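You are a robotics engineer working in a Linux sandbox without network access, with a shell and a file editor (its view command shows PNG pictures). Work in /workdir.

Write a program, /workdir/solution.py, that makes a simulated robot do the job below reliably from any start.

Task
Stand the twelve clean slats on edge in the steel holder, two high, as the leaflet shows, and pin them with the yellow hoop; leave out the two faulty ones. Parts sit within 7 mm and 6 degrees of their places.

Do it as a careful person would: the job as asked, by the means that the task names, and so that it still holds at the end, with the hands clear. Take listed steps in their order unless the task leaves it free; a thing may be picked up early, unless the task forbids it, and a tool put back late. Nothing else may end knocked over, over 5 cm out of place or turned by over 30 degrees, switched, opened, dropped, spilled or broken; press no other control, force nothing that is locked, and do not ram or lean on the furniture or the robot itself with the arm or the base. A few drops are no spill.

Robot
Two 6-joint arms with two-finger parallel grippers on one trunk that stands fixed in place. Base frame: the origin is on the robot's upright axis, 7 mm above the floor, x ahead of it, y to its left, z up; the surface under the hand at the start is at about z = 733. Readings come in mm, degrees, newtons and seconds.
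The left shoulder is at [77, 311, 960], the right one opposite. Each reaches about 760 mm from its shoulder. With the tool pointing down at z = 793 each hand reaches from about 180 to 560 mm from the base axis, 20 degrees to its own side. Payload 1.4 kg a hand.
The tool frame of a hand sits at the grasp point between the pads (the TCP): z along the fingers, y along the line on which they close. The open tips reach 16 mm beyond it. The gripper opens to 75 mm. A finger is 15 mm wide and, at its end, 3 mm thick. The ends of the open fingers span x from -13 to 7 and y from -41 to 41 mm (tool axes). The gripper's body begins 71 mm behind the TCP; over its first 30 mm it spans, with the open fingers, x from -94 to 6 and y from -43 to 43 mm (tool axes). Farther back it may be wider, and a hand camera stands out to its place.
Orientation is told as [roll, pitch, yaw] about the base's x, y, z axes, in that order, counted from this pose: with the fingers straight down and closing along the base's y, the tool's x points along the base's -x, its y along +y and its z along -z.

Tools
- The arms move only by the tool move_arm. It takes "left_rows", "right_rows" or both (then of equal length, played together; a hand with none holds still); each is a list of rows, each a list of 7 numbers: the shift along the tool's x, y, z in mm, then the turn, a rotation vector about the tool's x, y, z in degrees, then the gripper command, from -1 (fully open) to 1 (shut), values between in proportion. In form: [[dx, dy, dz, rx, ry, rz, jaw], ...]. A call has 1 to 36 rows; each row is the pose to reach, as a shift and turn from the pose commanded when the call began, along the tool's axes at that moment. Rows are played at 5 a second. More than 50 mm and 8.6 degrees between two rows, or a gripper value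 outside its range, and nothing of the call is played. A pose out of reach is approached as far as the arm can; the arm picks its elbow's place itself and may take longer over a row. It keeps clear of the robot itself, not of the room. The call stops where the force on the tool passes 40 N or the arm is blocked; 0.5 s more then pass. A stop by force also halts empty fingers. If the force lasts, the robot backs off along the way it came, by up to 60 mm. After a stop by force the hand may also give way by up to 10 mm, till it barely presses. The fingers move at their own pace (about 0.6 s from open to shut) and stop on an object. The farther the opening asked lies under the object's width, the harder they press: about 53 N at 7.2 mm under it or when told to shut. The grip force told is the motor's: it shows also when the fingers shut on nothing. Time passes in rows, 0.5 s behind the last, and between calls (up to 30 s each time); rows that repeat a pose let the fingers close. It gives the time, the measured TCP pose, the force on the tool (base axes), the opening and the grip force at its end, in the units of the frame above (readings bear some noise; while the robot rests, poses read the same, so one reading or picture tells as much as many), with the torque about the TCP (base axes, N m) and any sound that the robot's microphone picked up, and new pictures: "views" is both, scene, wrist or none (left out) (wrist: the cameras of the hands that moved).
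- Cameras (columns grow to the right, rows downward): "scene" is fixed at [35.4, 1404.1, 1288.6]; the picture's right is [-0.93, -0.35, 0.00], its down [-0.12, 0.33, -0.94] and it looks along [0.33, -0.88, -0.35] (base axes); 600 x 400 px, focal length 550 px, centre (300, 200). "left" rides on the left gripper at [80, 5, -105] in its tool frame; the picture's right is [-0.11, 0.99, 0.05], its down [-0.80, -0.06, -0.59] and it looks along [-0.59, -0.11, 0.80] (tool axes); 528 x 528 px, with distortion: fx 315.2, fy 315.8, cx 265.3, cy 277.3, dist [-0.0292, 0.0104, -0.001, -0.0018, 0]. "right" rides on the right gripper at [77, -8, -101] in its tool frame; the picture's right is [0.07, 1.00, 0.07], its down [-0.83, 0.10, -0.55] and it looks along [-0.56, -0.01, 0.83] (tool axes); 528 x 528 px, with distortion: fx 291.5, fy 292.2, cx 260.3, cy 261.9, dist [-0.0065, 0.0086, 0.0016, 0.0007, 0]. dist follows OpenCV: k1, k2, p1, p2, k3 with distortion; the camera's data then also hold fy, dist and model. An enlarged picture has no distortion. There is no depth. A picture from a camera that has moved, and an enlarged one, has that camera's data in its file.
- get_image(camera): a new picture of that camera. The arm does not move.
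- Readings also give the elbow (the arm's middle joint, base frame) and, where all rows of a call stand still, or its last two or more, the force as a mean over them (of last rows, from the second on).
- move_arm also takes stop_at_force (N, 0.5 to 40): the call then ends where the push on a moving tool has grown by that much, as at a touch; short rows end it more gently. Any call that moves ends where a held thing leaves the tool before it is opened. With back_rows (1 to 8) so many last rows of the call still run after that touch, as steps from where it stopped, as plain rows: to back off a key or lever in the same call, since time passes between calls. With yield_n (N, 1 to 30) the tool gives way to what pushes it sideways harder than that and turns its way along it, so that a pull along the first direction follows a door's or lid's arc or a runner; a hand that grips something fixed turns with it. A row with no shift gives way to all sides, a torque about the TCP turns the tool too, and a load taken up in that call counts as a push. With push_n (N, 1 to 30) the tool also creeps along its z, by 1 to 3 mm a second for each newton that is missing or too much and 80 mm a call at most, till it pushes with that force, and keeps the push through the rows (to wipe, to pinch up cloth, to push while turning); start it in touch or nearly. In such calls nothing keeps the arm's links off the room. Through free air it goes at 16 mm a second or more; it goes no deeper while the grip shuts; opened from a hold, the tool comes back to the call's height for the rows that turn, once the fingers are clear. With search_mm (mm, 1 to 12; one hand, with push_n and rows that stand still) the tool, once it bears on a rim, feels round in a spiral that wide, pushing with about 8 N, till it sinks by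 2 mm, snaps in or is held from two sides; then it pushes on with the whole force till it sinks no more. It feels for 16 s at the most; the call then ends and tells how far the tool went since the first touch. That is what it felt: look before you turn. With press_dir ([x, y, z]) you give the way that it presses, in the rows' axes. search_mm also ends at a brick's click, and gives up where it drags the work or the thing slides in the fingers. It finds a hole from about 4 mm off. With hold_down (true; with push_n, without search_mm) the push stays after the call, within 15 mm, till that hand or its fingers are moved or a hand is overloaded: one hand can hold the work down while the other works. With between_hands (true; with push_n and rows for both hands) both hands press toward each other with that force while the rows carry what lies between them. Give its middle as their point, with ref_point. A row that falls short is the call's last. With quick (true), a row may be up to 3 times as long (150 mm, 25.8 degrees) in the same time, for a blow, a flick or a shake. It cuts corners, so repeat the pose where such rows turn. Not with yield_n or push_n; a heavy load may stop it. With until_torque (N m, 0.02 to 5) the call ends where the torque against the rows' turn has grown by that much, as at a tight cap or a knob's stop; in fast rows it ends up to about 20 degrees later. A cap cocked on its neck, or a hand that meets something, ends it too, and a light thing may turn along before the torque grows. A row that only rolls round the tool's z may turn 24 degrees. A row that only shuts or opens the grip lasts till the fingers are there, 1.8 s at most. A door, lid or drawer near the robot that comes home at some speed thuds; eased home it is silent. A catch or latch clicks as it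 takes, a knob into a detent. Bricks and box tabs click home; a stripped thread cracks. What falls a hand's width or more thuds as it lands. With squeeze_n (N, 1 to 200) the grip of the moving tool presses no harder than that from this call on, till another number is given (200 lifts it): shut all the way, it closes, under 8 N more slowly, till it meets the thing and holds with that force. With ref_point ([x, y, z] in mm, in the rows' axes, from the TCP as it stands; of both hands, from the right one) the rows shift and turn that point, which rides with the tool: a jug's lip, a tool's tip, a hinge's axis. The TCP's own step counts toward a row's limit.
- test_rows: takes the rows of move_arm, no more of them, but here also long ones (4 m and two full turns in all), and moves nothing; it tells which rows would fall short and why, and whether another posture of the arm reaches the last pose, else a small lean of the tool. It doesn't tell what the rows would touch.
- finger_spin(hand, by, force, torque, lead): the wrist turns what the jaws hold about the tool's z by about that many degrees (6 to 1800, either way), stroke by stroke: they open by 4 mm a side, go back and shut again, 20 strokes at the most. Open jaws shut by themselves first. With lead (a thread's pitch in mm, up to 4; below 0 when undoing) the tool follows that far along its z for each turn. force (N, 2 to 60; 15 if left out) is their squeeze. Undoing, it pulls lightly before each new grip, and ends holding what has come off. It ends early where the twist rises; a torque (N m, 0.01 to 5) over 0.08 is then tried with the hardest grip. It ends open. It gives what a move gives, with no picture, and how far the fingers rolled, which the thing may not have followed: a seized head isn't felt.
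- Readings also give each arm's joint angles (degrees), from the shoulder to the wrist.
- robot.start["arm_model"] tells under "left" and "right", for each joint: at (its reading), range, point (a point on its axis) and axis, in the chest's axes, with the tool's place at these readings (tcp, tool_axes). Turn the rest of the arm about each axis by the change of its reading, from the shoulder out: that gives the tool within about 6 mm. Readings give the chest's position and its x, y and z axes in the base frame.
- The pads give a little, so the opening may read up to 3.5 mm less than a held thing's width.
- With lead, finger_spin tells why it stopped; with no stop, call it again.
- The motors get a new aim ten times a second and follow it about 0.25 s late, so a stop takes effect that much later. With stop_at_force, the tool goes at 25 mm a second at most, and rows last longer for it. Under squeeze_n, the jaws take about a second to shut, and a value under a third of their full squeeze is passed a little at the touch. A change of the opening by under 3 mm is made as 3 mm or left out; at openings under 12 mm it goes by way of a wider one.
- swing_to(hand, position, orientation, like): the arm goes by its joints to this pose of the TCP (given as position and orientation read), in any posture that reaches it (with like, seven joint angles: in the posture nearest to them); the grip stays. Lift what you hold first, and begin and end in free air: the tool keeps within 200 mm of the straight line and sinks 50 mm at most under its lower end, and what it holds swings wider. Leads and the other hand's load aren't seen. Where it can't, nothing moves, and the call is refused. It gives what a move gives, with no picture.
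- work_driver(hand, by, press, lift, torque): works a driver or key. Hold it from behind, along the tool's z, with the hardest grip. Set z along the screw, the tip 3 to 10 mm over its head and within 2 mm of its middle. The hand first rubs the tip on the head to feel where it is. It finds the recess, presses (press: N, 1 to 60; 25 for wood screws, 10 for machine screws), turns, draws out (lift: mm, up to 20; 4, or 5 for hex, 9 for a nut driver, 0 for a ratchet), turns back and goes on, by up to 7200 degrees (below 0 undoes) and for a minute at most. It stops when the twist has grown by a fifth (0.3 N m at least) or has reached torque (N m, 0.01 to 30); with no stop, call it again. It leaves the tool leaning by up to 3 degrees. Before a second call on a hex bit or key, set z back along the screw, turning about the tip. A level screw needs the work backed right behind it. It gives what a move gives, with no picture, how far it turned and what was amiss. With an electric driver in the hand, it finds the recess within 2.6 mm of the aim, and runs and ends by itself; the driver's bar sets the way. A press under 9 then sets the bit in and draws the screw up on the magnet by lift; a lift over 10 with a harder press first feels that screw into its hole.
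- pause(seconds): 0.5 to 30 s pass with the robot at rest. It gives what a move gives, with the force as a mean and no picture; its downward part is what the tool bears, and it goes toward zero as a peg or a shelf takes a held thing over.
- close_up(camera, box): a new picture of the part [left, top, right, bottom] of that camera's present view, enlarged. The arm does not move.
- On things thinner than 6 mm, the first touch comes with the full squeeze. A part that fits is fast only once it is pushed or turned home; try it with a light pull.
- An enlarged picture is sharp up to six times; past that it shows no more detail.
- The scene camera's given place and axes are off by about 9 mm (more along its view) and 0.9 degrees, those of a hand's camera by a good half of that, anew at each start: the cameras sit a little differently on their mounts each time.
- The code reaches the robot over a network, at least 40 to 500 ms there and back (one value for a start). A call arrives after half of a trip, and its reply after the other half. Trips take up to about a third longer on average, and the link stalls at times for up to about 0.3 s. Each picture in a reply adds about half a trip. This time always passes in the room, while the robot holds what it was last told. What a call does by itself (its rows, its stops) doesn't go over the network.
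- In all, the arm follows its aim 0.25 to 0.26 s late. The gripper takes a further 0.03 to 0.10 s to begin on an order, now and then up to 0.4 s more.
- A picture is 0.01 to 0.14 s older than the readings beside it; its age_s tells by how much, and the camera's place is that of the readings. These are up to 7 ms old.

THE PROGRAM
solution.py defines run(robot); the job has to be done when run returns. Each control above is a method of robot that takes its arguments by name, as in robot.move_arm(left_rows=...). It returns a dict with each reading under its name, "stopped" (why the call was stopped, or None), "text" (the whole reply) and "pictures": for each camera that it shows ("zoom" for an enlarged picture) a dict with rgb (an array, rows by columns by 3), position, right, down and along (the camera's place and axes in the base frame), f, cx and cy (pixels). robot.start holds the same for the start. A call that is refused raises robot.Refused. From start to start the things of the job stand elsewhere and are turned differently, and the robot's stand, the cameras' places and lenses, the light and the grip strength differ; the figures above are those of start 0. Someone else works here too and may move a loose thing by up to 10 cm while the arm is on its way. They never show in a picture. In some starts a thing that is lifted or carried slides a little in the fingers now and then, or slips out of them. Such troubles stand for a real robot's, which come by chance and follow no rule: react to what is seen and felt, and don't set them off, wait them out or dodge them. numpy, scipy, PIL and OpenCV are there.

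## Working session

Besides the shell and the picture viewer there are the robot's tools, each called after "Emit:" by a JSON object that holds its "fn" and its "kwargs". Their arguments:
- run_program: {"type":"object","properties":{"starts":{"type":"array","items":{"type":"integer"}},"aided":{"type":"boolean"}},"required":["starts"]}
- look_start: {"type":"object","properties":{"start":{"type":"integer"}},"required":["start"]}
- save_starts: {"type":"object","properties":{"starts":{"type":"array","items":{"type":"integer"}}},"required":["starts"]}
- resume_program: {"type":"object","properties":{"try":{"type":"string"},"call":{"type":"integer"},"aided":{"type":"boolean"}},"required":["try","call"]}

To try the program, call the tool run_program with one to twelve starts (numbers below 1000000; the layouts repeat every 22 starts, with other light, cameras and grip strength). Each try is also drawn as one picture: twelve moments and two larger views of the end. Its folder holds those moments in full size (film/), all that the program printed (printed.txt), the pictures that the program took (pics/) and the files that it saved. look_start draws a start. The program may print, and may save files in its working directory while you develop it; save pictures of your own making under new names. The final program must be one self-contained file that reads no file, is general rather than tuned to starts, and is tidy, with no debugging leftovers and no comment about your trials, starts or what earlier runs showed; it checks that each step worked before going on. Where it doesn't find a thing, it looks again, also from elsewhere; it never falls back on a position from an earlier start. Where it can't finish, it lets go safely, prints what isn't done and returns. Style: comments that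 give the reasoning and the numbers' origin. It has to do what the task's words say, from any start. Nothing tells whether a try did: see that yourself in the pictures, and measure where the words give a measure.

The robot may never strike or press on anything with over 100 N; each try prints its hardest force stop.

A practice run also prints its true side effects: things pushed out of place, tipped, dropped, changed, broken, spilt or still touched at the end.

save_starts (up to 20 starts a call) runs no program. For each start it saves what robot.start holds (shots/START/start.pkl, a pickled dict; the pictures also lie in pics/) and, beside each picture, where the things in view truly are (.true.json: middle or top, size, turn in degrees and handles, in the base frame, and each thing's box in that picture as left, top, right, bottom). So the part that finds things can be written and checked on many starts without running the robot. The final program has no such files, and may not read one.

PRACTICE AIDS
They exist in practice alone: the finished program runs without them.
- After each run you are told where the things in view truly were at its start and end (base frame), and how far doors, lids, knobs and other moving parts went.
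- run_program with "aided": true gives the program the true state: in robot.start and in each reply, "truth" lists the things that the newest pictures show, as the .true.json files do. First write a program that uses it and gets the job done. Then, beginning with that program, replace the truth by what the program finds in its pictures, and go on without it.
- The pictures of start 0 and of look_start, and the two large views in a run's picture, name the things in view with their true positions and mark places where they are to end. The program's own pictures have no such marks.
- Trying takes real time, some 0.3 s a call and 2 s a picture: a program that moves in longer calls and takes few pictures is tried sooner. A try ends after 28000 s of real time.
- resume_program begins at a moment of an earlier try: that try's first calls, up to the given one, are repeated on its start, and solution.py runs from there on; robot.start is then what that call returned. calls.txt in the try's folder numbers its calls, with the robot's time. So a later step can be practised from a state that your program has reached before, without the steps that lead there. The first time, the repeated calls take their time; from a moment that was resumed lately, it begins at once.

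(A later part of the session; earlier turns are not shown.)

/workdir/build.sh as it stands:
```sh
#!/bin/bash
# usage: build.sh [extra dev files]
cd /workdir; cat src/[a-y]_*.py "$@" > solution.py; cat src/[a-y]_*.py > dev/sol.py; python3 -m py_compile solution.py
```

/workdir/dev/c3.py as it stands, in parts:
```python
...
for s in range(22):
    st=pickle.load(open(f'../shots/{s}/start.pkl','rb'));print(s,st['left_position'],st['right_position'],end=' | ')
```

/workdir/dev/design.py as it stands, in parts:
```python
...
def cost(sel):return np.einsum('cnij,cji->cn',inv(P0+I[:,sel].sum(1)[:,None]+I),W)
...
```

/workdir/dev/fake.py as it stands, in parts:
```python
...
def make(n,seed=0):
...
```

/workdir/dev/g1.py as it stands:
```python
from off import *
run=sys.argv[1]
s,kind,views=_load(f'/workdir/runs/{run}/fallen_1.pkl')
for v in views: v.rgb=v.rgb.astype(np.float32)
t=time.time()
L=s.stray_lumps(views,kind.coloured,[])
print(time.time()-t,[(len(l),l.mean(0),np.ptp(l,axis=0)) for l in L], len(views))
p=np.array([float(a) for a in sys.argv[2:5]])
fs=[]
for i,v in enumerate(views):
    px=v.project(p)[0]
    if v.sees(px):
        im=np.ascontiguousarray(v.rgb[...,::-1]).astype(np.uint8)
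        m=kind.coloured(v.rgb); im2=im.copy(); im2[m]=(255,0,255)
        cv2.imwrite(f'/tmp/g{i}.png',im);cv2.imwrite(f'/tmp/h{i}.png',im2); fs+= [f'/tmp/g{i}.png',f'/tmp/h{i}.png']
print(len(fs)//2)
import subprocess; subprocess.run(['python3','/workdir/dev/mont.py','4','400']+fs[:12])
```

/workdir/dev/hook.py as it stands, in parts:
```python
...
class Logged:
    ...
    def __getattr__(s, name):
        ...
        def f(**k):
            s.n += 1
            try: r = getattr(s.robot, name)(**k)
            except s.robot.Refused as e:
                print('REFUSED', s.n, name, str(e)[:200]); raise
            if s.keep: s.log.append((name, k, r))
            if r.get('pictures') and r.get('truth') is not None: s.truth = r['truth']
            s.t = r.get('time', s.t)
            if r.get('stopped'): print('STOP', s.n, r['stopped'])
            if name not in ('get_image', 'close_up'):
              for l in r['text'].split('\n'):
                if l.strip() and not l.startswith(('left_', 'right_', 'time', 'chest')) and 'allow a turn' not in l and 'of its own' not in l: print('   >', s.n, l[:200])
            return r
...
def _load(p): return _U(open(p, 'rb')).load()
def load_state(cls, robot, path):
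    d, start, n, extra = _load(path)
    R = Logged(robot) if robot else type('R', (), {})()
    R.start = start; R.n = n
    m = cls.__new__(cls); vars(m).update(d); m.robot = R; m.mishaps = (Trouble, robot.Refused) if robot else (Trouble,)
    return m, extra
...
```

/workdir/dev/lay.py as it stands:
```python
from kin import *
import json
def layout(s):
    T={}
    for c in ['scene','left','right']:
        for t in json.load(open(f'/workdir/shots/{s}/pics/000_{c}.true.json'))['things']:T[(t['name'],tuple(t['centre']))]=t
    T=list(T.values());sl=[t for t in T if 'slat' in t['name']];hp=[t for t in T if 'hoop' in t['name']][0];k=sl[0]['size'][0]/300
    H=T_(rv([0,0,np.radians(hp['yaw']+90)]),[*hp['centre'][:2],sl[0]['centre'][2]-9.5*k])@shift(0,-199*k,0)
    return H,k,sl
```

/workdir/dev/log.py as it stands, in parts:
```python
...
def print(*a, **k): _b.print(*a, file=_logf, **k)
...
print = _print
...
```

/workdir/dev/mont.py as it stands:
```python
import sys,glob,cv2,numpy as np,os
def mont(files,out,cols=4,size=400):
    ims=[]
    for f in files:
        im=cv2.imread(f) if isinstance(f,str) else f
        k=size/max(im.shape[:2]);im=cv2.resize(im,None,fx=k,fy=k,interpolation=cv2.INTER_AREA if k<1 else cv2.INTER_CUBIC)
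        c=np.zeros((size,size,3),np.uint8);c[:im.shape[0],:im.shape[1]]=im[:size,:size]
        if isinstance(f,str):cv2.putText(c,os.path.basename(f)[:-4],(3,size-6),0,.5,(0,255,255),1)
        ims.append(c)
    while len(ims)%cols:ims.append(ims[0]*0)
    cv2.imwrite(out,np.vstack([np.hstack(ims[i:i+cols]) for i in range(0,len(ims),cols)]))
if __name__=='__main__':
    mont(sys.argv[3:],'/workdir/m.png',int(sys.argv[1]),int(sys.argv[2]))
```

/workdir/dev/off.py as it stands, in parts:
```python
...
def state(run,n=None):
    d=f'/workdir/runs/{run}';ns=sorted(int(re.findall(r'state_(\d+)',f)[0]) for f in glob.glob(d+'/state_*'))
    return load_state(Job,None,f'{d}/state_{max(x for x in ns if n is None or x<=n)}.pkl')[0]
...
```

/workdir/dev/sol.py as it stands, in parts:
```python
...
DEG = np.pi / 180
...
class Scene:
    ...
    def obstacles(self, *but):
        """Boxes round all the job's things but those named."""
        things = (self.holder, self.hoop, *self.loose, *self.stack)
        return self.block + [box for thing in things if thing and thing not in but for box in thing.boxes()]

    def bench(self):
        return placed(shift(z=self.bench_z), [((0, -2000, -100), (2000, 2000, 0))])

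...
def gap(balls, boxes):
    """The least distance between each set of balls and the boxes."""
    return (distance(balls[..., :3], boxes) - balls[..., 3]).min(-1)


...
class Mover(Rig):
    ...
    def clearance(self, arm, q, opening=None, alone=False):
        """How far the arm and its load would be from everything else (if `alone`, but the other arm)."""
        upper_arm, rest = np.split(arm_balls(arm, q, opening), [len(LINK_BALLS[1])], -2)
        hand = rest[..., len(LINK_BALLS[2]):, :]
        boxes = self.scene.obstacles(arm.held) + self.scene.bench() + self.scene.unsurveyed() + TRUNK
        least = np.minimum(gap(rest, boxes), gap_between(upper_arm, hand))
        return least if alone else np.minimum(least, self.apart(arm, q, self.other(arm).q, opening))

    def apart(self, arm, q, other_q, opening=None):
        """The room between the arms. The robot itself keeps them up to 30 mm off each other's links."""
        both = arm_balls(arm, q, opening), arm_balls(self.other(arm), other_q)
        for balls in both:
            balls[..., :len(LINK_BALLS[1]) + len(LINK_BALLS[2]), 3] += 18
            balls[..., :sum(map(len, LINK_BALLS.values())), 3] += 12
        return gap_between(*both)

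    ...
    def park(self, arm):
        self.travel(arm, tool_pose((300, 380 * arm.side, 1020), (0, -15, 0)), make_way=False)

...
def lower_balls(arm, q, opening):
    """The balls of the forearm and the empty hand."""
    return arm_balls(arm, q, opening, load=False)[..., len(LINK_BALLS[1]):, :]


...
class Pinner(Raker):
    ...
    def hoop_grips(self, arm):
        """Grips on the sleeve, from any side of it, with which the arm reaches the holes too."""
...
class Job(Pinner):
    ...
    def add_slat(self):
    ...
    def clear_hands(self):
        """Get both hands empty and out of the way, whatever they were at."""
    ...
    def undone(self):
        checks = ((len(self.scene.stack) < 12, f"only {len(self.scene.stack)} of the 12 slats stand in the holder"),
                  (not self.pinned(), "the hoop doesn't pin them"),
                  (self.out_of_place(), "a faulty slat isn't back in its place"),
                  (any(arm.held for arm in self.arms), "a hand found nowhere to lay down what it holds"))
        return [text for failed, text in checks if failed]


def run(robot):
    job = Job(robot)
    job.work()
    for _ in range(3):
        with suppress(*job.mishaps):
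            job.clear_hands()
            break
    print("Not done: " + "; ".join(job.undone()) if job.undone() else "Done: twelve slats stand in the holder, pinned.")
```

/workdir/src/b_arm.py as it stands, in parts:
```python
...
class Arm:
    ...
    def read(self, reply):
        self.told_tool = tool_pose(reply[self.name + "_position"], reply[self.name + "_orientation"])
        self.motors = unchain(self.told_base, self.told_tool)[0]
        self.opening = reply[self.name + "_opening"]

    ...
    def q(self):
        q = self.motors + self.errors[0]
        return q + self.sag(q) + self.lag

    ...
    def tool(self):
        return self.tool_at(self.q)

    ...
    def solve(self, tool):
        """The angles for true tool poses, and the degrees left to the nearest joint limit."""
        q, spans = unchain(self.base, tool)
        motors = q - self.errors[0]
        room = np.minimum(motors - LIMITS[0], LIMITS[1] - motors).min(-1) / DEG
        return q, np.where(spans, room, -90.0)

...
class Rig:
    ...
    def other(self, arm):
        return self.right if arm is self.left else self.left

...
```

View /workdir/m.png

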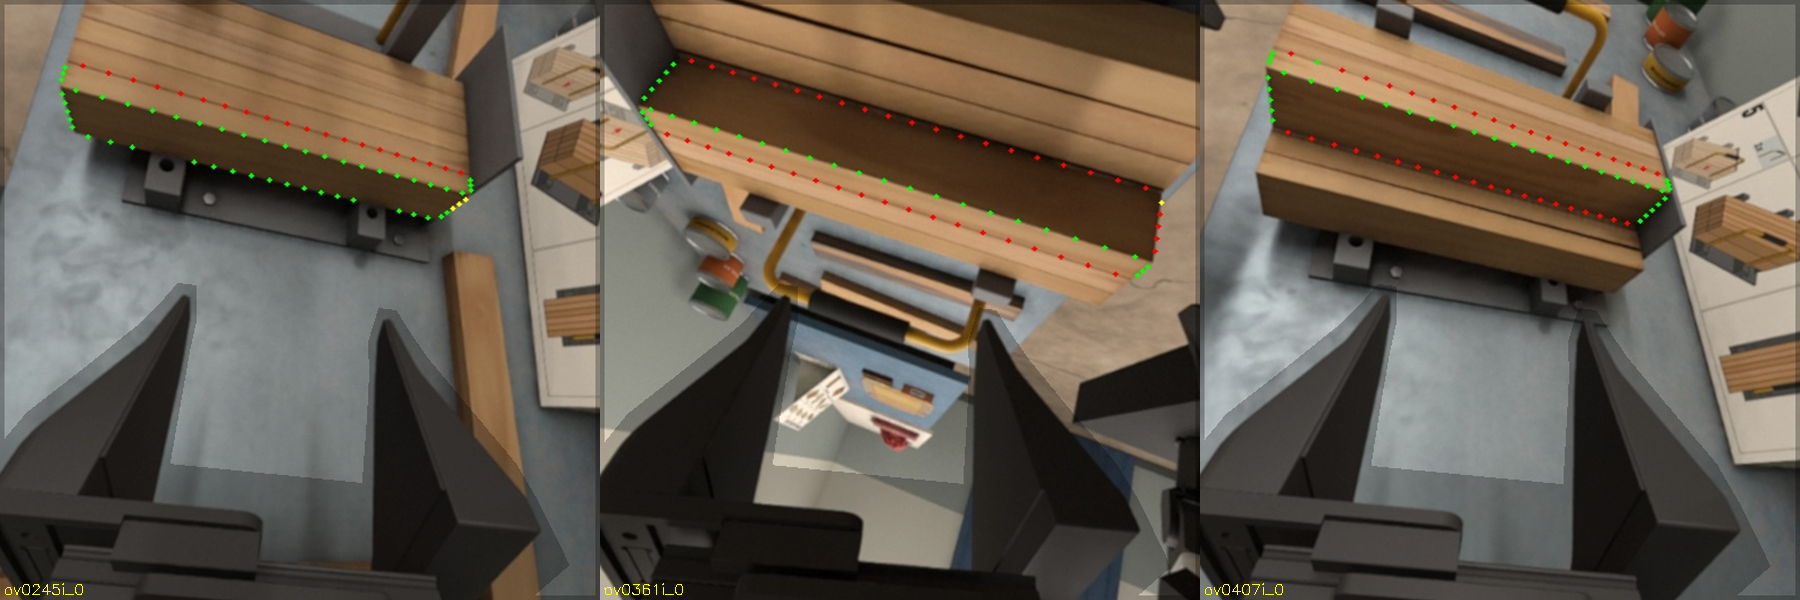

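```bash
cd /workdir; export OMP_NUM_THREADS=1 OPENBLAS_NUM_THREADS=1; echo 'load=_load' >> dev/off.py; sed -i 's/_load(/load(/' dev/g1.py; cd dev; python3 g1.py 022_start66 434 637 740
```

```text
1.785761833190918 [(559, array([826.1, 563.7, 808.1]), array([ 52.3,  79.5, 102. ])), (54, array([531.4, 613.6, 742.7]), array([29.9, 52.8, 24. ]))] 30
6
```

View /workdir/m.png

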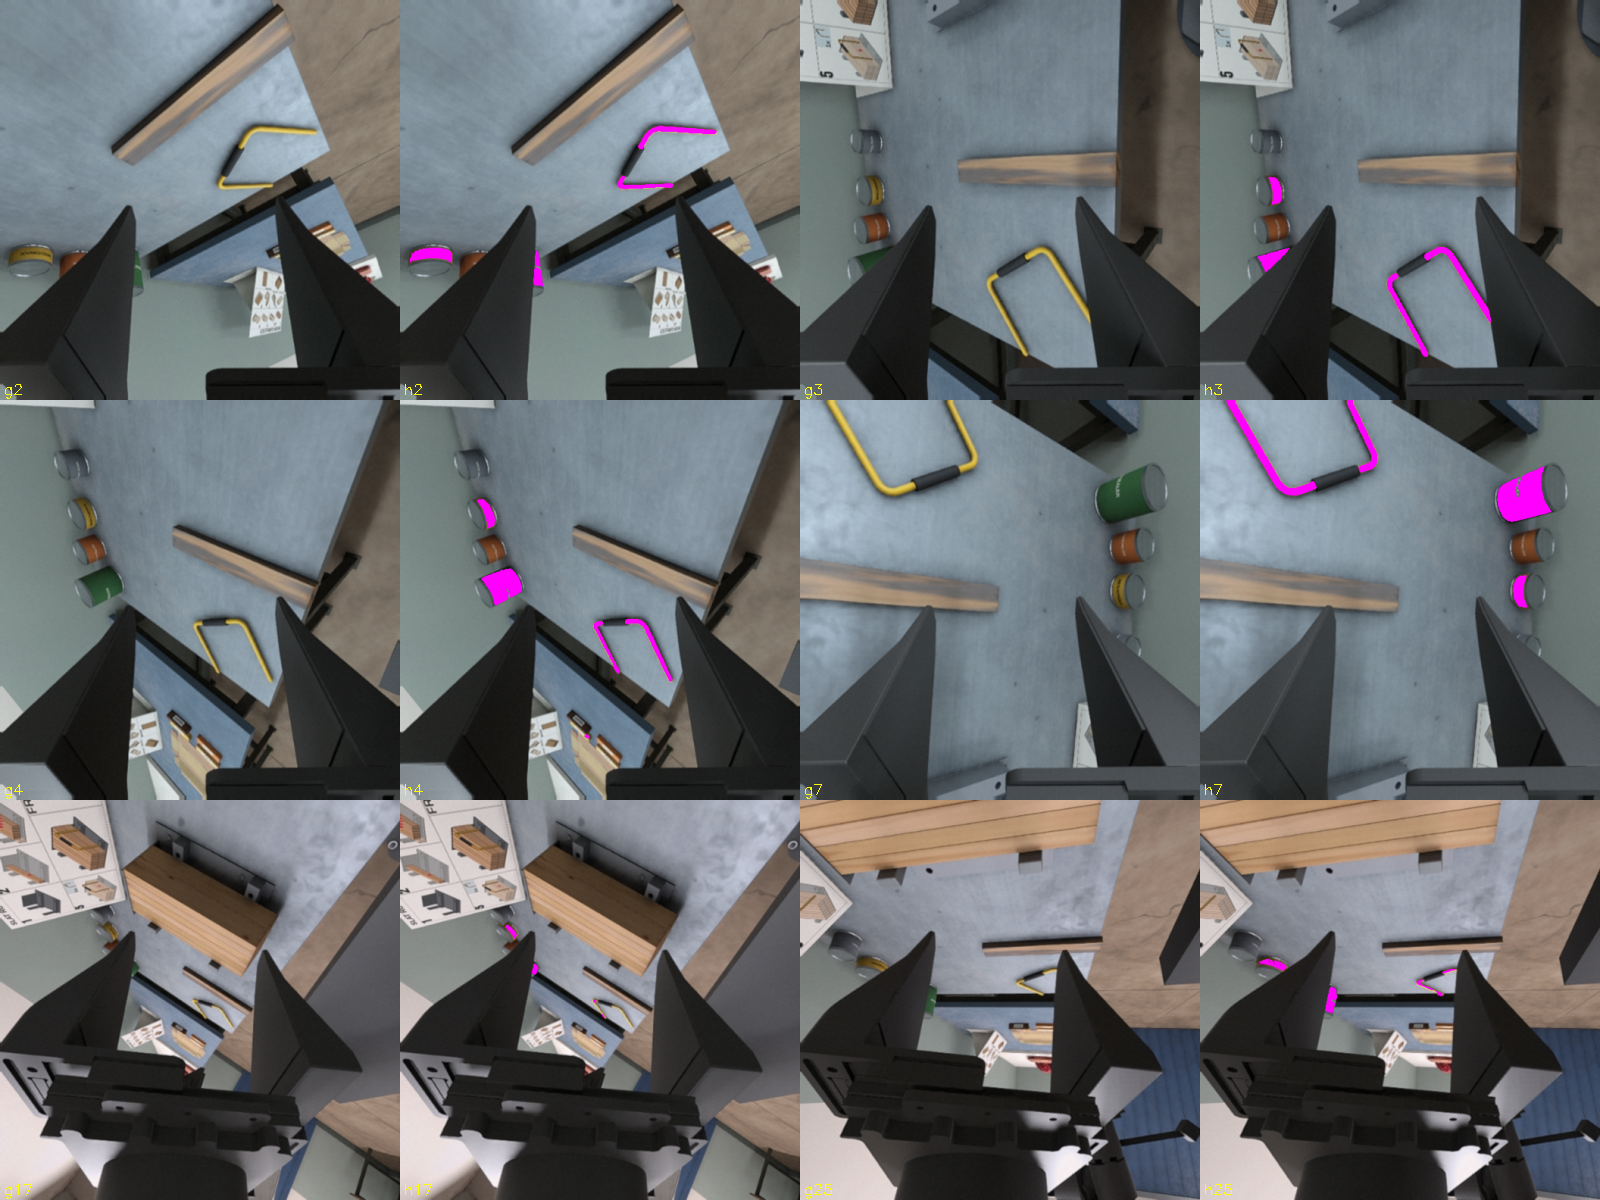

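```bash
cd /workdir; cat > dev/t_resume.py <<'E'
# ---- dev: go on from a saved state that matches robot.start ----
import glob as _glob
def _find_state(robot):
    R = robot.robot if isinstance(robot, Logged) else robot
    for f in open('/workdir/dev/resume.txt').read().split():
        d = _load(f)[0]
        if abs(d['reply']['time'] - R.start['time']) < 40 and norm(np.subtract(d['reply']['left_position'], R.start['left_position'])) + norm(np.subtract(d['reply']['right_position'], R.start['right_position'])) < 6:
            job = load_state(Job, R, f)[0]
            job.reply = R.start
            for arm in job.arms: arm.read(R.start)
            print('resumed', f)
            return job
    raise SystemExit('no state')
def run(robot):
    job = _find_state(robot)
    exec(open('/workdir/dev/resume_do.py').read(), globals(), {'job': job})
    for _ in range(3):
        with suppress(*job.mishaps):
            job.clear_hands()
            break
    print("Not done: " + "; ".join(job.undone()) if job.undone() else "Done")
E
echo 'job.work()' > dev/resume_do.py
for s in 66 67 68 69 70 71 72 73 74 75 76 84; do n=$(grep -B100000 -m1 '  hoop left' runs/022_start$s/log.txt | grep -o 'state [0-9]*' | tail -1 | cut -d' ' -f2); echo /workdir/runs/022_start$s/state_$n.pkl; done > dev/resume.txt; cat dev/resume.txt; ./build.sh dev/hook.py dev/t_resume.py dev/log.py
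grep -h "held" runs/022_start*/log.txt | python3 -c "
import sys,re,numpy as np
A=[]
for l in sys.stdin:
    m=re.search(r'held \w+ (\w+) \[(.*?)\]',l)
    if m: A.append([float(x) for x in m[2].split()])
A=np.array(A);np.set_printoptions(precision=1,suppress=True);print(len(A),A.std(0),abs(A).max(0)); print(A[(abs(A[:,0])>9)|(abs(A[:,2])>5)|(abs(A[:,4])>4)])"
```

```text
/workdir/runs/022_start66/state_449.pkl
/workdir/runs/022_start67/state_439.pkl
/workdir/runs/022_start68/state_442.pkl
/workdir/runs/022_start69/state_512.pkl
/workdir/runs/022_start70/state_483.pkl
/workdir/runs/022_start71/state_528.pkl
/workdir/runs/022_start72/state_489.pkl
/workdir/runs/022_start73/state_436.pkl
/workdir/runs/022_start74/state_487.pkl
/workdir/runs/022_start75/state_458.pkl
/workdir/runs/022_start76/state_449.pkl
/workdir/runs/022_start84/state_507.pkl
288 [4.  0.1 2.3 0.1 1.1 0.1] [36.4  0.3 12.7  0.2  5.6  0.2]
[[  1.1   0.1   1.6  -0.    4.6  -0.1]
 [ -2.1   0.   -5.4   0.    2.6   0. ]
 [ -3.7   0.   -8.8   0.    0.4   0. ]
 [-11.8  -0.    1.   -0.1  -0.2   0.1]
 [ 12.9  -0.2  -3.5   0.   -0.2   0. ]
 [  9.6  -0.    1.6  -0.   -3.    0. ]
 [  7.6  -0.   -6.2   0.1  -0.1  -0. ]
 [  0.7  -0.1   0.8   0.1   4.6  -0. ]
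 [  4.2  -0.1  -9.8  -0.   -0.2   0.1]
 [ -2.2  -0.2   2.    0.    4.2   0.1]
 [  2.7   0.    3.9  -0.    5.6  -0. ]
 [  0.4   0.   -8.6   0.    0.2  -0. ]
 [ -1.8  -0.1   5.1   0.1  -0.1  -0. ]
 [  1.8  -0.   -8.   -0.   -0.1  -0. ]
 [  5.1  -0.   -5.3   0.1  -0.1   0. ]
 [ -0.2   0.1   1.5  -0.    4.6   0. ]
 [-34.3  -0.   12.7   0.    0.1   0. ]
 [ 36.4  -0.1   0.7   0.    0.    0. ]]
```

Emit:
{"fn": "resume_program", "kwargs": {"try": "022_start66", "call": 449}}

```text
start 66: the program ran to its end; ended at 973 s after 86 calls; force stops 0; side effects: none; picture: runs/023_start66/film.png
truly, at the start (base frame, mm): clean slat middle [461.0, 176.0, 742.0], turned -7.0 degrees; clean slat middle [492.0, 266.0, 742.0], turned 3.0 degrees; clean slat middle [518.0, 409.0, 742.0], turned -7.0 degrees; clean slat middle [572.0, 521.0, 742.0], turned 2.0 degrees; clean slat middle [533.0, 618.0, 742.0], turned 1.0 degrees; clean slat middle [414.0, -125.0, 742.0], turned -5.0 degrees; clean slat middle [357.0, -212.0, 742.0], turned 7.0 degrees; clean slat middle [356.0, -304.0, 742.0], turned -3.0 degrees; clean slat middle [390.0, -490.0, 742.0], turned -24.0 degrees; clean slat middle [319.0, -574.0, 742.0], turned -15.0 degrees; clean slat middle [697.0, 283.0, 742.0], turned -93.0 degrees; clean slat middle [631.0, -150.0, 742.0], turned 79.0 degrees; yellow keeper hoop middle [444.0, 128.0, 816.0], turned -99.0 degrees; blue-grey slat middle [474.0, 351.0, 742.0], turned -8.0 degrees; knot-ridden slat middle [382.0, -380.0, 742.0], turned -9.0 degrees
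truly, at the end (base frame, mm): clean slat middle [420.0, -43.0, 784.0], turned -9.0 degrees; clean slat middle [426.0, -7.0, 827.0], turned -9.0 degrees; clean slat middle [423.0, -25.0, 827.0], turned -9.0 degrees; clean slat middle [434.0, 47.0, 784.0], turned -9.0 degrees; clean slat middle [431.0, 29.0, 827.0], turned -9.0 degrees; clean slat middle [428.0, 11.0, 827.0], turned -9.0 degrees; clean slat middle [420.0, -43.0, 827.0], turned -9.0 degrees; clean slat middle [434.0, 47.0, 827.0], turned 171.0 degrees; yellow keeper hoop middle [418.0, -58.0, 817.0], turned -98.0 degrees; knot-ridden slat middle [382.0, -380.0, 742.0], turned -9.0 degrees; blue-grey slat middle [473.0, 351.0, 742.0], turned -8.0 degrees
Done 
real 94 cpu 7
```

Emit:
{"fn": "resume_program", "kwargs": {"try": "022_start73", "call": 436}}

```text
start 73: the program ran to its end; ended at 1022 s after 50 calls; force stops 0; side effects: none; picture: runs/024_start73/film.png
truly, at the start (base frame, mm): clean slat middle [452.0, 99.0, 750.0], turned 3.0 degrees; clean slat middle [479.0, 198.0, 750.0], turned 2.0 degrees; clean slat middle [463.0, 343.0, 750.0], turned 3.0 degrees; clean slat middle [506.0, 435.0, 750.0], turned -8.0 degrees; clean slat middle [517.0, 517.0, 750.0], turned -178.0 degrees; clean slat middle [450.0, -221.0, 750.0], turned 3.0 degrees; clean slat middle [451.0, -318.0, 750.0], turned -10.0 degrees; clean slat middle [442.0, -400.0, 750.0], turned -4.0 degrees; clean slat middle [548.0, -704.0, 750.0], turned -21.0 degrees; clean slat middle [499.0, -546.0, 750.0], turned 178.0 degrees; clean slat middle [672.0, 89.0, 750.0], turned -90.0 degrees; clean slat middle [681.0, -380.0, 750.0], turned -95.0 degrees; yellow keeper hoop middle [467.0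, 45.0, 821.0], turned -93.0 degrees; knot-ridden slat middle [448.0, -469.0, 750.0], turned -3.0 degrees; blue-grey slat middle [475.0, 274.0, 750.0], turned 5.0 degrees
truly, at the end (base frame, mm): clean slat middle [462.0, -92.0, 790.0], turned -3.0 degrees; clean slat middle [461.0, -110.0, 790.0], turned -3.0 degrees; clean slat middle [460.0, -128.0, 790.0], turned -3.0 degrees; clean slat middle [462.0, -92.0, 832.0], turned -3.0 degrees; clean slat middle [461.0, -109.0, 832.0], turned 177.0 degrees; clean slat middle [464.0, -39.0, 790.0], turned -3.0 degrees; clean slat middle [461.0, -74.0, 790.0], turned -3.0 degrees; clean slat middle [464.0, -56.0, 832.0], turned -3.0 degrees; clean slat middle [465.0, -39.0, 832.0], turned 177.0 degrees; clean slat middle [460.0, -127.0, 832.0], turned -3.0 degrees; clean slat middle [463.0, -74.0, 832.0], turned 177.0 degrees; yellow keeper hoop middle [459.0, -142.0, 822.0], turned -93.0 degrees; knot-ridden slat middle [448.0, -469.0, 750.0], turned -3.0 degrees; blue-grey slat middle [475.0, 274.0, 750.0], turned 5.0 degrees
Done 
real 68 cpu 4
```

```bash
cd /workdir; for d in runs/023* runs/024*; do echo == $d; cut -c1-200 $d/log.txt; done; grep -B4 -A6 -h "\[-34.3\|\[36.4" runs/022*/log.txt | cut -c1-200; grep -l "\[-34.3\|\[36.4" runs/022*/log.txt
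```

```text
== runs/023_start66
resumed /workdir/runs/022_start66/state_449.pkl
 451   850   seen 5 [-1.   0.2 -0.2 -0.   0.  -0.8] 1.0 26
 455   855   hoop left True [ 0.9  0.1  1.1 -0.  -0.   0.1] [(84, 88), (88, 88)] ends [  1.5 190.2 -23.4] tilt [-0. -0. -1.]
 470   886   hoop right True [ 0.7  0.3 -1.4  0.  -0.3 -0.2] [(111, 114), (110, 112)] ends [-0.3 -4.7 11.8] tilt [-0.1 -0.1 -0.3]
 481   902   lower 0 0 False [ 10.3 -10.6  -0.1]
 488   909   hoop right True [ 0.1  0.4  0.5  1.3  1.9 -0.3] [(97, 102), (67, 102)] ends [-5.7  2.4 12.5] tilt [ 1.6  2.1 -0.2]
 494   915   hoop right True [ 0.1  0.  -0.2 -0.3 -0.1 -0.5] [(69, 101), (110, 113)] ends [-0.7 -3.4 12.1] tilt [ 0.  -0.1 -0.4]
 506   929   lower 0 0 True [  1.1  -0.8 -23.4]
 510   934   hoop right True [-0.4 -0.1  1.   0.1  0.5 -0.3] [(84, 92), (89, 89)] ends [ -0.7  -0.6 -22.4] tilt [-0.1  0.4 -0.6]
 517   942   hoop right True [-0.7  0.2  1.3 -0.5  0.  -0.7] [(88, 88), (91, 96)] ends [ -0.7  -0.9 -22.2] tilt [-2.   0.  -0.7]
 517   942 pick left [423.3 414.3 740.6] along 0.0 spare 137.8
 519   946   sight [ 1.4 -0.4 -0.5] 1.0 bend 83
 523   951  lay [482.5 351.9 740.6]
           update gone [] new [(array([481.1, 351.3]), 0.46)] missing 0
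Done
  @ 
real 94 cpu 7
== runs/024_start73
resumed /workdir/runs/022_start73/state_436.pkl
 438   932   seen 5 [-0.5  0.7 -0.2 -0.   0.  -0. ] 1.0 26
 442   939   hoop left True [-0.1  0.8  1.  -0.5 -0.  -0. ] [(85, 88), (77, 77)] ends [ -0.8 188.9 -22.6] tilt [-0.5 -0.  -0.2]
 457   972   hoop right True [-0.8 -2.3 -1.6  1.  -1.   0.1] [(108, 110), (105, 109)] ends [ 1.6 -0.8 10.2] tilt [ 1.3 -0.9  0.2]
 469   989   lower 0 0 True [  1.4  -0.3 -23.3]
 473   994   hoop right True [-1.1 -0.8  1.1  0.3  0.3 -0.1] [(96, 96), (89, 91)] ends [ -0.3  -0.4 -22.2] tilt [ 0.1 -0.2 -0.3]
 480  1005   hoop right True [ 1.1  1.   1.4 -0.4 -0.1 -0.2] [(90, 91), (96, 96)] ends [  1.2   0.1 -21.4] tilt [-1.9 -0.1 -0.2]
Done
  @ 
real 68 cpu 4
 411   784   seen 10 [ 0.9 -0.1 -0.1  0.   0.  -0.5] 0.94 35
[state 411 t=784.4]
 411   784 pick left [687.1 459.9 741.6] along -50.0 spare 14.2
 413   791   sight [-0.4 -3.6  2.2] 1.0 bend 51
 421   812   held left True [-34.3  -0.   12.7   0.    0.1   0. ] [(22, 36)] open 44.1
 425   818  place 11 right along 0.0 out 0.0 spare 79.9
 429   830   held right True [36.4 -0.1  0.7  0.   0.   0. ] [(54, 62)] open 18.6
 440   846   seen 11 [ 0.3 -3.1 -0.1 -0.  -0.  -0.3] 0.67 76
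 440   846   push 11 (0, -9.5, -14.5) 1 2.5
 449   861   seen 11 [ 0.4 -0.4 -0.1  0.   0.  -0.2] 0.94 36
[state 449 t=860.6]
 451   862   seen 5 [ 0.6 -0.5 -0.3 -0.   0.1 -0.2] 1.0 26
 455   869   hoop left True [ 0.7 -0.   0.3 -0.2  0.  -0.5] [(77, 88), (75, 79)] ends [  2.4 191.  -24. ] tilt [-0.2  0.  -0.7]
runs/022_start76/log.txt
```

```bash
cd /workdir; grep -B6 -A16 "^STOP" runs/022_start71/log.txt | cut -c1-200; n=$(grep "^STOP" runs/022_start71/log.txt | cut -d' ' -f2); grep -E "^ *($((n-3))|$((n-2))|$((n-1))|$n|$((n+1)))\b" runs/022_start71/calls.txt | cut -c1-300; echo; grep -A40 "Mishap: the hoop's legs" runs/022_start75/log.txt | cut -c1-220
```

```text
[state 312 t=653.3]
 312   653 pick right [ 497.4 -300.5  748.8] along 0.0 spare 112.3
 314   659   sight [0.6 0.  0.3] 1.0 bend 60
 318   665  lay [ 477.4 -440.5  748.8]
           update gone [] new [(array([ 480.8, -443.8]), 0.15)] missing 0
 324   676 rake right [ 702.6 -200.8  748.8] -> [ 620.9 -186.2  748.8] 8
STOP 327 stopped in row 1 (right hand): the force on the tool passed its limit at 40 N (the readings are from after the stop); the commanded pose is now the measured one
   > 327 stops so far: 1, the hardest at 40 N
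   > 327 stopped in row 1 (right hand): the force on the tool passed its limit at 40 N (the readings are from after the stop); the commanded pose is now the measured one
Mishap: a move ended early: stopped in row 1 (right hand): the force on the tool passed its limit at 40 N (the readings are from after the stop); the commanded pose is now the measured one
  @ add_slat>choose>bring_nearer>rake>line>follow>play
 327   683 RECOVER
   > 328 stops so far: 1, the hardest at 40 N
   > 329 stops so far: 1, the hardest at 40 N
   > 330 stops so far: 1, the hardest at 40 N
   > 331 stops so far: 1, the hardest at 40 N
   > 332 stops so far: 1, the hardest at 40 N
   > 333 stops so far: 1, the hardest at 40 N
   > 334 stops so far: 1, the hardest at 40 N
   > 335 stops so far: 1, the hardest at 40 N
   > 336 stops so far: 1, the hardest at 40 N
 337   702   seen 7 [-2.8 -0.2  0.2 -0.  -0.1 -0.9] 0.89 36
   > 338 stops so far: 1, the hardest at 40 N
324 676.7 s get_image
325 680.5 s move_arm
326 681.8 s move_arm
327 683.1 s move_arm
328 684.1 s swing_to

Mishap: the hoop's legs don't go into the holes
  @ pin>insert_hoop
 717  1181 RECOVER
 719  1186 put down left
   > 722 left hand out of reach, approached as far as the arm can: row 1 (row 1: the arm can't take that pose from this posture; short by 0.0 mm and 5.0 degrees)
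 730  1213   seen 11 [-1.7 -1.4 -0.1  0.   0.   0. ] 0.95 38
           update gone [] new [] missing 0
           update gone [] new [] missing 0
           update gone [] new [] missing 0
           update gone [] new [] missing 0
           fallen 1 Hoop [ 551.2 -146.4  752.8  -67.1  -68.4   71.1]
 800  1344   seen 11 [-1.9 -1.3 -0.2  0.   0.1  0.1] 0.92 38
 800  1344 recovered 12 astray 0 odd [] hoop [ 551.2 -146.4  752.8  -67.1  -68.4   71.1]
[state 800 t=1344.2]
 804  1352   hoop right True [-0.7  1.5 -1.9 -0.7 -0.5  0.3] [(101, 114), (97, 114)] ends [ 206.7 -192.2  -22.3] tilt [-71.7 -62.5  64.5]
STOP 811 stopped in row 4 (left hand): the held thing left the tool; the commanded pose is now the measured one
   > 811 stopped in row 4 (left hand): the held thing left the tool; the commanded pose is now the measured one
Mishap: a move ended early: stopped in row 4 (left hand): the held thing left the tool; the commanded pose is now the measured one
  @ pin>take_hoop>line>follow>play
 811  1366 RECOVER
 823  1387   seen 11 [  0.2 -29.2  -0.    0.1  -0.1  -0.1] 0.59 76
           update gone [] new [] missing 0
           update gone [] new [] missing 0
           update gone [] new [] missing 0
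           update gone [] new [] missing 0
           fallen 2 Hoop [ 589.2 -137.3  751.4  -67.2  -68.6   70.9]
 893  1522   seen 11 [  9.7 -38.3  -0.1   0.1  -0.    0. ] 0.57 76
 893  1522   push 11 (0, -9.5, -14.5) 1 2.5
 899  1534   seen 11 [-2.4 11.1 -0.1  0.   0.1 -0.4] 1.0 33
 899  1534 recovered 12 astray 0 odd [] hoop [ 589.2 -137.3  751.4  -67.2  -68.6   70.9]
[state 899 t=1534.3]
 903  1541   hoop right True [ 0.3  0.2 -0.8 -0.4 -0.1  0.1] [(97, 114), (102, 114)] ends [ 243.5 -189.4  -22.3] tilt [-71.7 -62.2  63.9]
Mishap: the left fingers shut to 0.0 mm
  @ pin>take_hoop>shut_on
 909  1553 RECOVER
 921  1578   seen 11 None 0.25 76
 927  1589   seen 10 [-1.1 -0.3  0.  -0.   0.  -0.2] 0.56 36
           update gone [] new [(array([ 520.6, -303.4]), 0.0)] missing 0
 953  1637   seen 10 None 0.25 61
Mishap: slat 11 doesn't stand in its place
  @ recover>true_up
```

```bash
cd /workdir; export OMP_NUM_THREADS=1 OPENBLAS_NUM_THREADS=1; sed -i "s/and 'of its own' not in l:/and 'of its own' not in l and 'stops so far' not in l:/" dev/hook.py; cat > dev/g2.py <<'E'
from off import *
m=state('022_start75',800)
sc=m.scene
for arm in m.arms:
    w=m.hoop_grips(arm); print(arm.name,len(w))
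    if len(w):
        print(w.cost[:3]); t=w.tool[0]; print(inv(w.pose[0])@t); print(t); print(arm.solve(t)[0]/DEG)
        b=lower_balls(arm,w.q[0],40); print('gap stack',gap(b,sc.obstacles(sc.hoop)),'bench',gap(b,sc.bench()))
print(sc.bench_z, sc.holder.pose)
E
cd dev; python3 g2.py; cd ..; python3 dev/mont.py 4 450 runs/022_start75/ov0804h_*.jpg runs/022_start75/ov0823i_0.jpg runs/022_start75/ov0899i_0.jpg
```

```text
left 35
[5.6 5.6 5.8]
[[-0.9 -0.   0.4 -3.7]
 [-0.2  0.9 -0.4  3.3]
 [-0.4 -0.4 -0.8  7.1]
 [ 0.   0.   0.   1. ]]
[[   0.4    0.5    0.8  544.2]
 [   0.9    0.    -0.4 -142.9]
 [  -0.2    0.9   -0.4  756.4]
 [   0.     0.     0.     1. ]]
[-50.3  77.5 -25.7 -24.7  21.3  67.1]
gap stack 15.531241290037116 bench -12.803487398677529
right 219
[5.4 5.6 5.7]
[[-0.9 -0.   0.3 -2.8]
 [ 0.1  0.9  0.4 -3.3]
 [-0.3  0.4 -0.9  7. ]
 [ 0.   0.   0.   1. ]]
[[   0.3   -0.5    0.8  544.4]
 [  -0.9   -0.     0.4 -149.4]
 [  -0.2   -0.9   -0.4  756.3]
 [   0.     0.     0.     1. ]]
[ 23.   54.6  39.4 -67.7   0.5 -79.7]
gap stack 19.420341238548623 bench -12.891132503508569
741.2605561376661 [[  1.   -0.2   0.  464.1]
 [  0.2   1.    0.   13.7]
 [ -0.   -0.    1.  741.3]
 [  0.    0.    0.    1. ]]
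```

View /workdir/m.png

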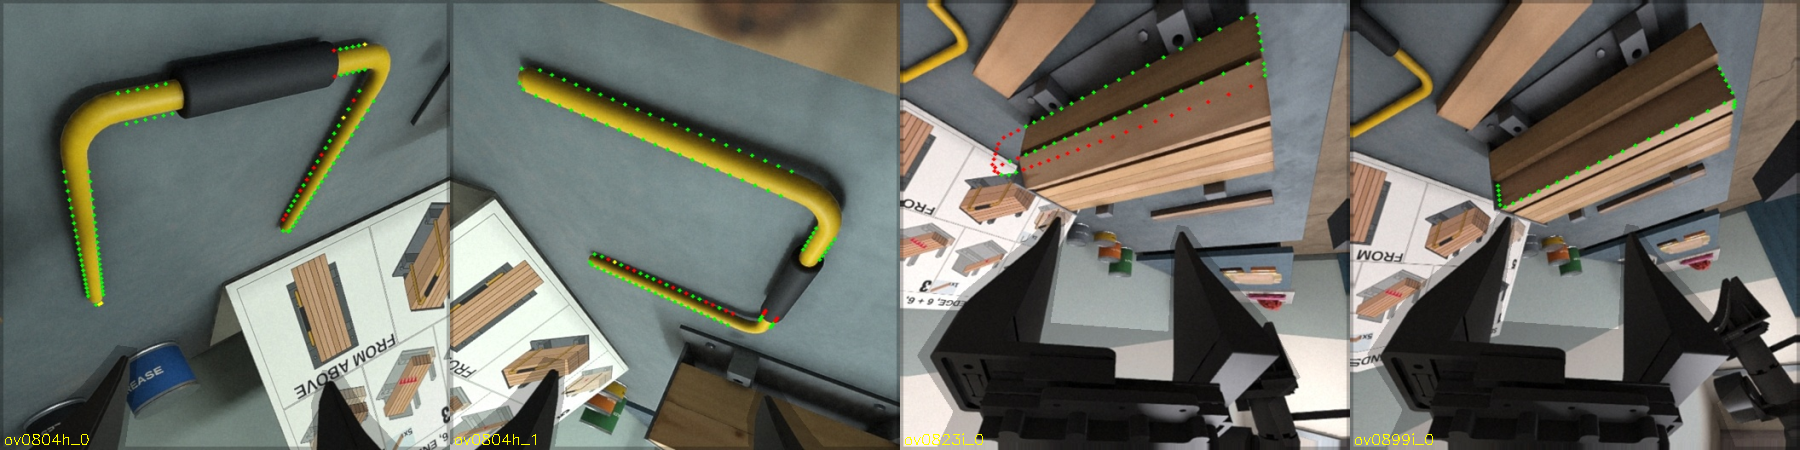

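```bash
cd /workdir; cat dev/fake.py; cat dev/fk.sh
```

```text
# offline planning check with perfect motion and perception
import re,sys,pickle,time
exec(open('/workdir/dev/sol.py').read()+open('/workdir/dev/hook.py').read())
from lay import layout
class Fake(Job):
    minclear=99;moves=0
    def follow(s,paths,mm=36,force=None,touching=False):
        for arm,p in paths.items():
            if mm>30:
                c=s.clearance(arm,p);s.minclear=min(s.minclear,c.min())
                if c.min()<5:s.out.append(f'!{c[0]:.0f}/{c.min():.0f}/{c[-1]:.0f}')
            q=p[-1];arm.motors=q-arm.errors[0]-arm.sag(q);arm.told_tool=chain(arm.told_base,arm.motors)[-1];s.moves+=1
            if not arm.held:arm.opening=37.5*(1-arm.jaw)
    def grip(s,arm,o):s.set_jaw(arm,o);arm.opening=o
    def shut_on(s,arm,w):s.set_jaw(arm,0);arm.opening=w*s.scene.scale
    def look(s,arm,around=None):
        v=View(arm,s.robot.start['pictures'][arm.name],arm.told_mount);v.clear[:]=0;return v
    def measure_held(s,arm,views):arm.held.pose=arm.tool@arm.in_hand;return True
    def sight(s,arm,slat):return np.eye(4)
    def measure_hoop(s,eye):Job.measure_hoop(s,eye);return True
    def inspect(s,i):
        sl=s.scene.stack[i];s.view_from(s.right,apply(sl.pose,SLAT_POINTS),(-.2,-1,1),270,s.scene.fixtures());return to_step(inv(s.slot(i))@sl.pose@inv(ON_EDGE))
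    def push(s,i,*a):Job.push(s,i,*a);s.scene.stack[i].pose=s.slot(i)@ON_EDGE;s.out.append('push')
    def find_again(s,arm,slat):s.view_from(arm,apply(slat.pose,SLAT_POINTS*1.3),(-.3,0,1),300)
    def rake(s,arm,slat,st):s.out.append(f'R{arm.name[0]}{st.steps}');Job.rake(s,arm,slat,st)
    def pick(s,arm,slat,w):s.out.append(f'[{arm.name[0]}{w.along:.0f}s{w.spare:.0f}');Job.pick(s,arm,slat,w)
    def lay_down(s,arm,t,p):s.out.append(f'lay{norm(p[:3,3]-arm.held.middle):.0f}]');Job.lay_down(s,arm,t,p)
    def place(s,arm,w):s.out.append(f'{w.along:.0f}]');Job.place(s,arm,w)
def make(n,seed=0):
    rng=np.random.default_rng(n+seed*100)
    class R:Refused=KeyError;start=pickle.load(open(f'/workdir/shots/{n}/start.pkl','rb'))
    j=Fake(R);sc=j.scene;sc.surveyed=True;H,k,sl=layout(n);D=shift(rng.normal()*8*(seed>0));H=D@H;j.out=[]
    for a in j.arms:a.errors[0,3:]=rng.normal(size=3)*2.5*DEG*(seed>0)
    sc.scale=k;sc.bench_z=H[2,3];sc.holder=Holder(H,k);sc.hoop=Hoop(H@shift(0,199*k,160*k),k);sc.block=placed(sc.hoop.pose,[BLOCK_BOX],k)
    for t in sl:
        s=Slat(D@shift(*t['centre'])@turn(Z,t['yaw']*DEG),k);s.flaw=0 if 'clean' in t['name'] else .2;sc.loose.append(s)
    return j
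if __name__=='__main__':
  seed=int(sys.argv[1])
  for n in map(int,sys.argv[2:]):
    j=make(n,seed);t=time.time();res='ok'
    try:
        for a in j.arms:j.park(a)
        while len(j.scene.stack)<12:j.add_slat()
        j.pin();j.put_back()
    except Trouble as e:res=f'TROUBLE {len(j.scene.stack)} {e} @'+'>'.join(f.name for f in _tb.extract_tb(e.__traceback__)[1:])
    except Exception:res=_tb.format_exc()[-500:]
    print(n,res,f'{time.time()-t:.0f}s mv{j.moves} clr{j.minclear:.0f}',re.sub(r'\[[lr]-?[0-5]?\ds\d\d+ -?[0-5]?\d\] ?','.',' '.join(j.out)),flush=True)
#!/bin/bash
cd /workdir; cat src/[a-y]_*.py > dev/sol.py; cd dev; export OMP_NUM_THREADS=1 OPENBLAS_NUM_THREADS=1; (python3 fake.py $1 $(seq 0 10) > /tmp/f1 & python3 fake.py $1 $(seq 11 21) > /tmp/f2; wait); grep -hv '^miss' /tmp/f1 /tmp/f2
```

```bash
cd /workdir; export OMP_NUM_THREADS=1 OPENBLAS_NUM_THREADS=1; cat > dev/g3.py <<'E'
from fake import *
j=make(18,2)
try:
    for a in j.arms:j.park(a)
    while len(j.scene.stack)<12:j.add_slat()
except Trouble as e:
    tb=e.__traceback__
    while tb.tb_next: tb=tb.tb_next
    L=tb.tb_frame.f_locals; arm=L['arm']; o=L['options']
    print(e,L['tries'],len(o),arm.q/DEG,j.clearance(arm,arm.q[None]),j.clearance(arm,arm.q[None],alone=True),arm.tool[:3,3], j.other(arm).q/DEG)
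    c=j.clearance(arm,o.q,75);a=j.apart(arm,o.q,L['other_q'],75);print((c>32).sum(),(a>32).sum(),((c>32)&(a>32)).sum(),((c>20)&(a>20)).sum())
E
cd dev; time python3 g3.py
```

```text
the left camera finds no place to look from 5 900 [-63.6  48.6  -1.9 -11.5  19.6 -70.5] [27.5] [27.5] [ 350.9 -249.3  845.1] [ 23.6  35.3 -17.6  49.2   0.9  29.9]
439 557 404 507
real	0m45.982s
user	0m44.589s
sys	0m0.824s
```

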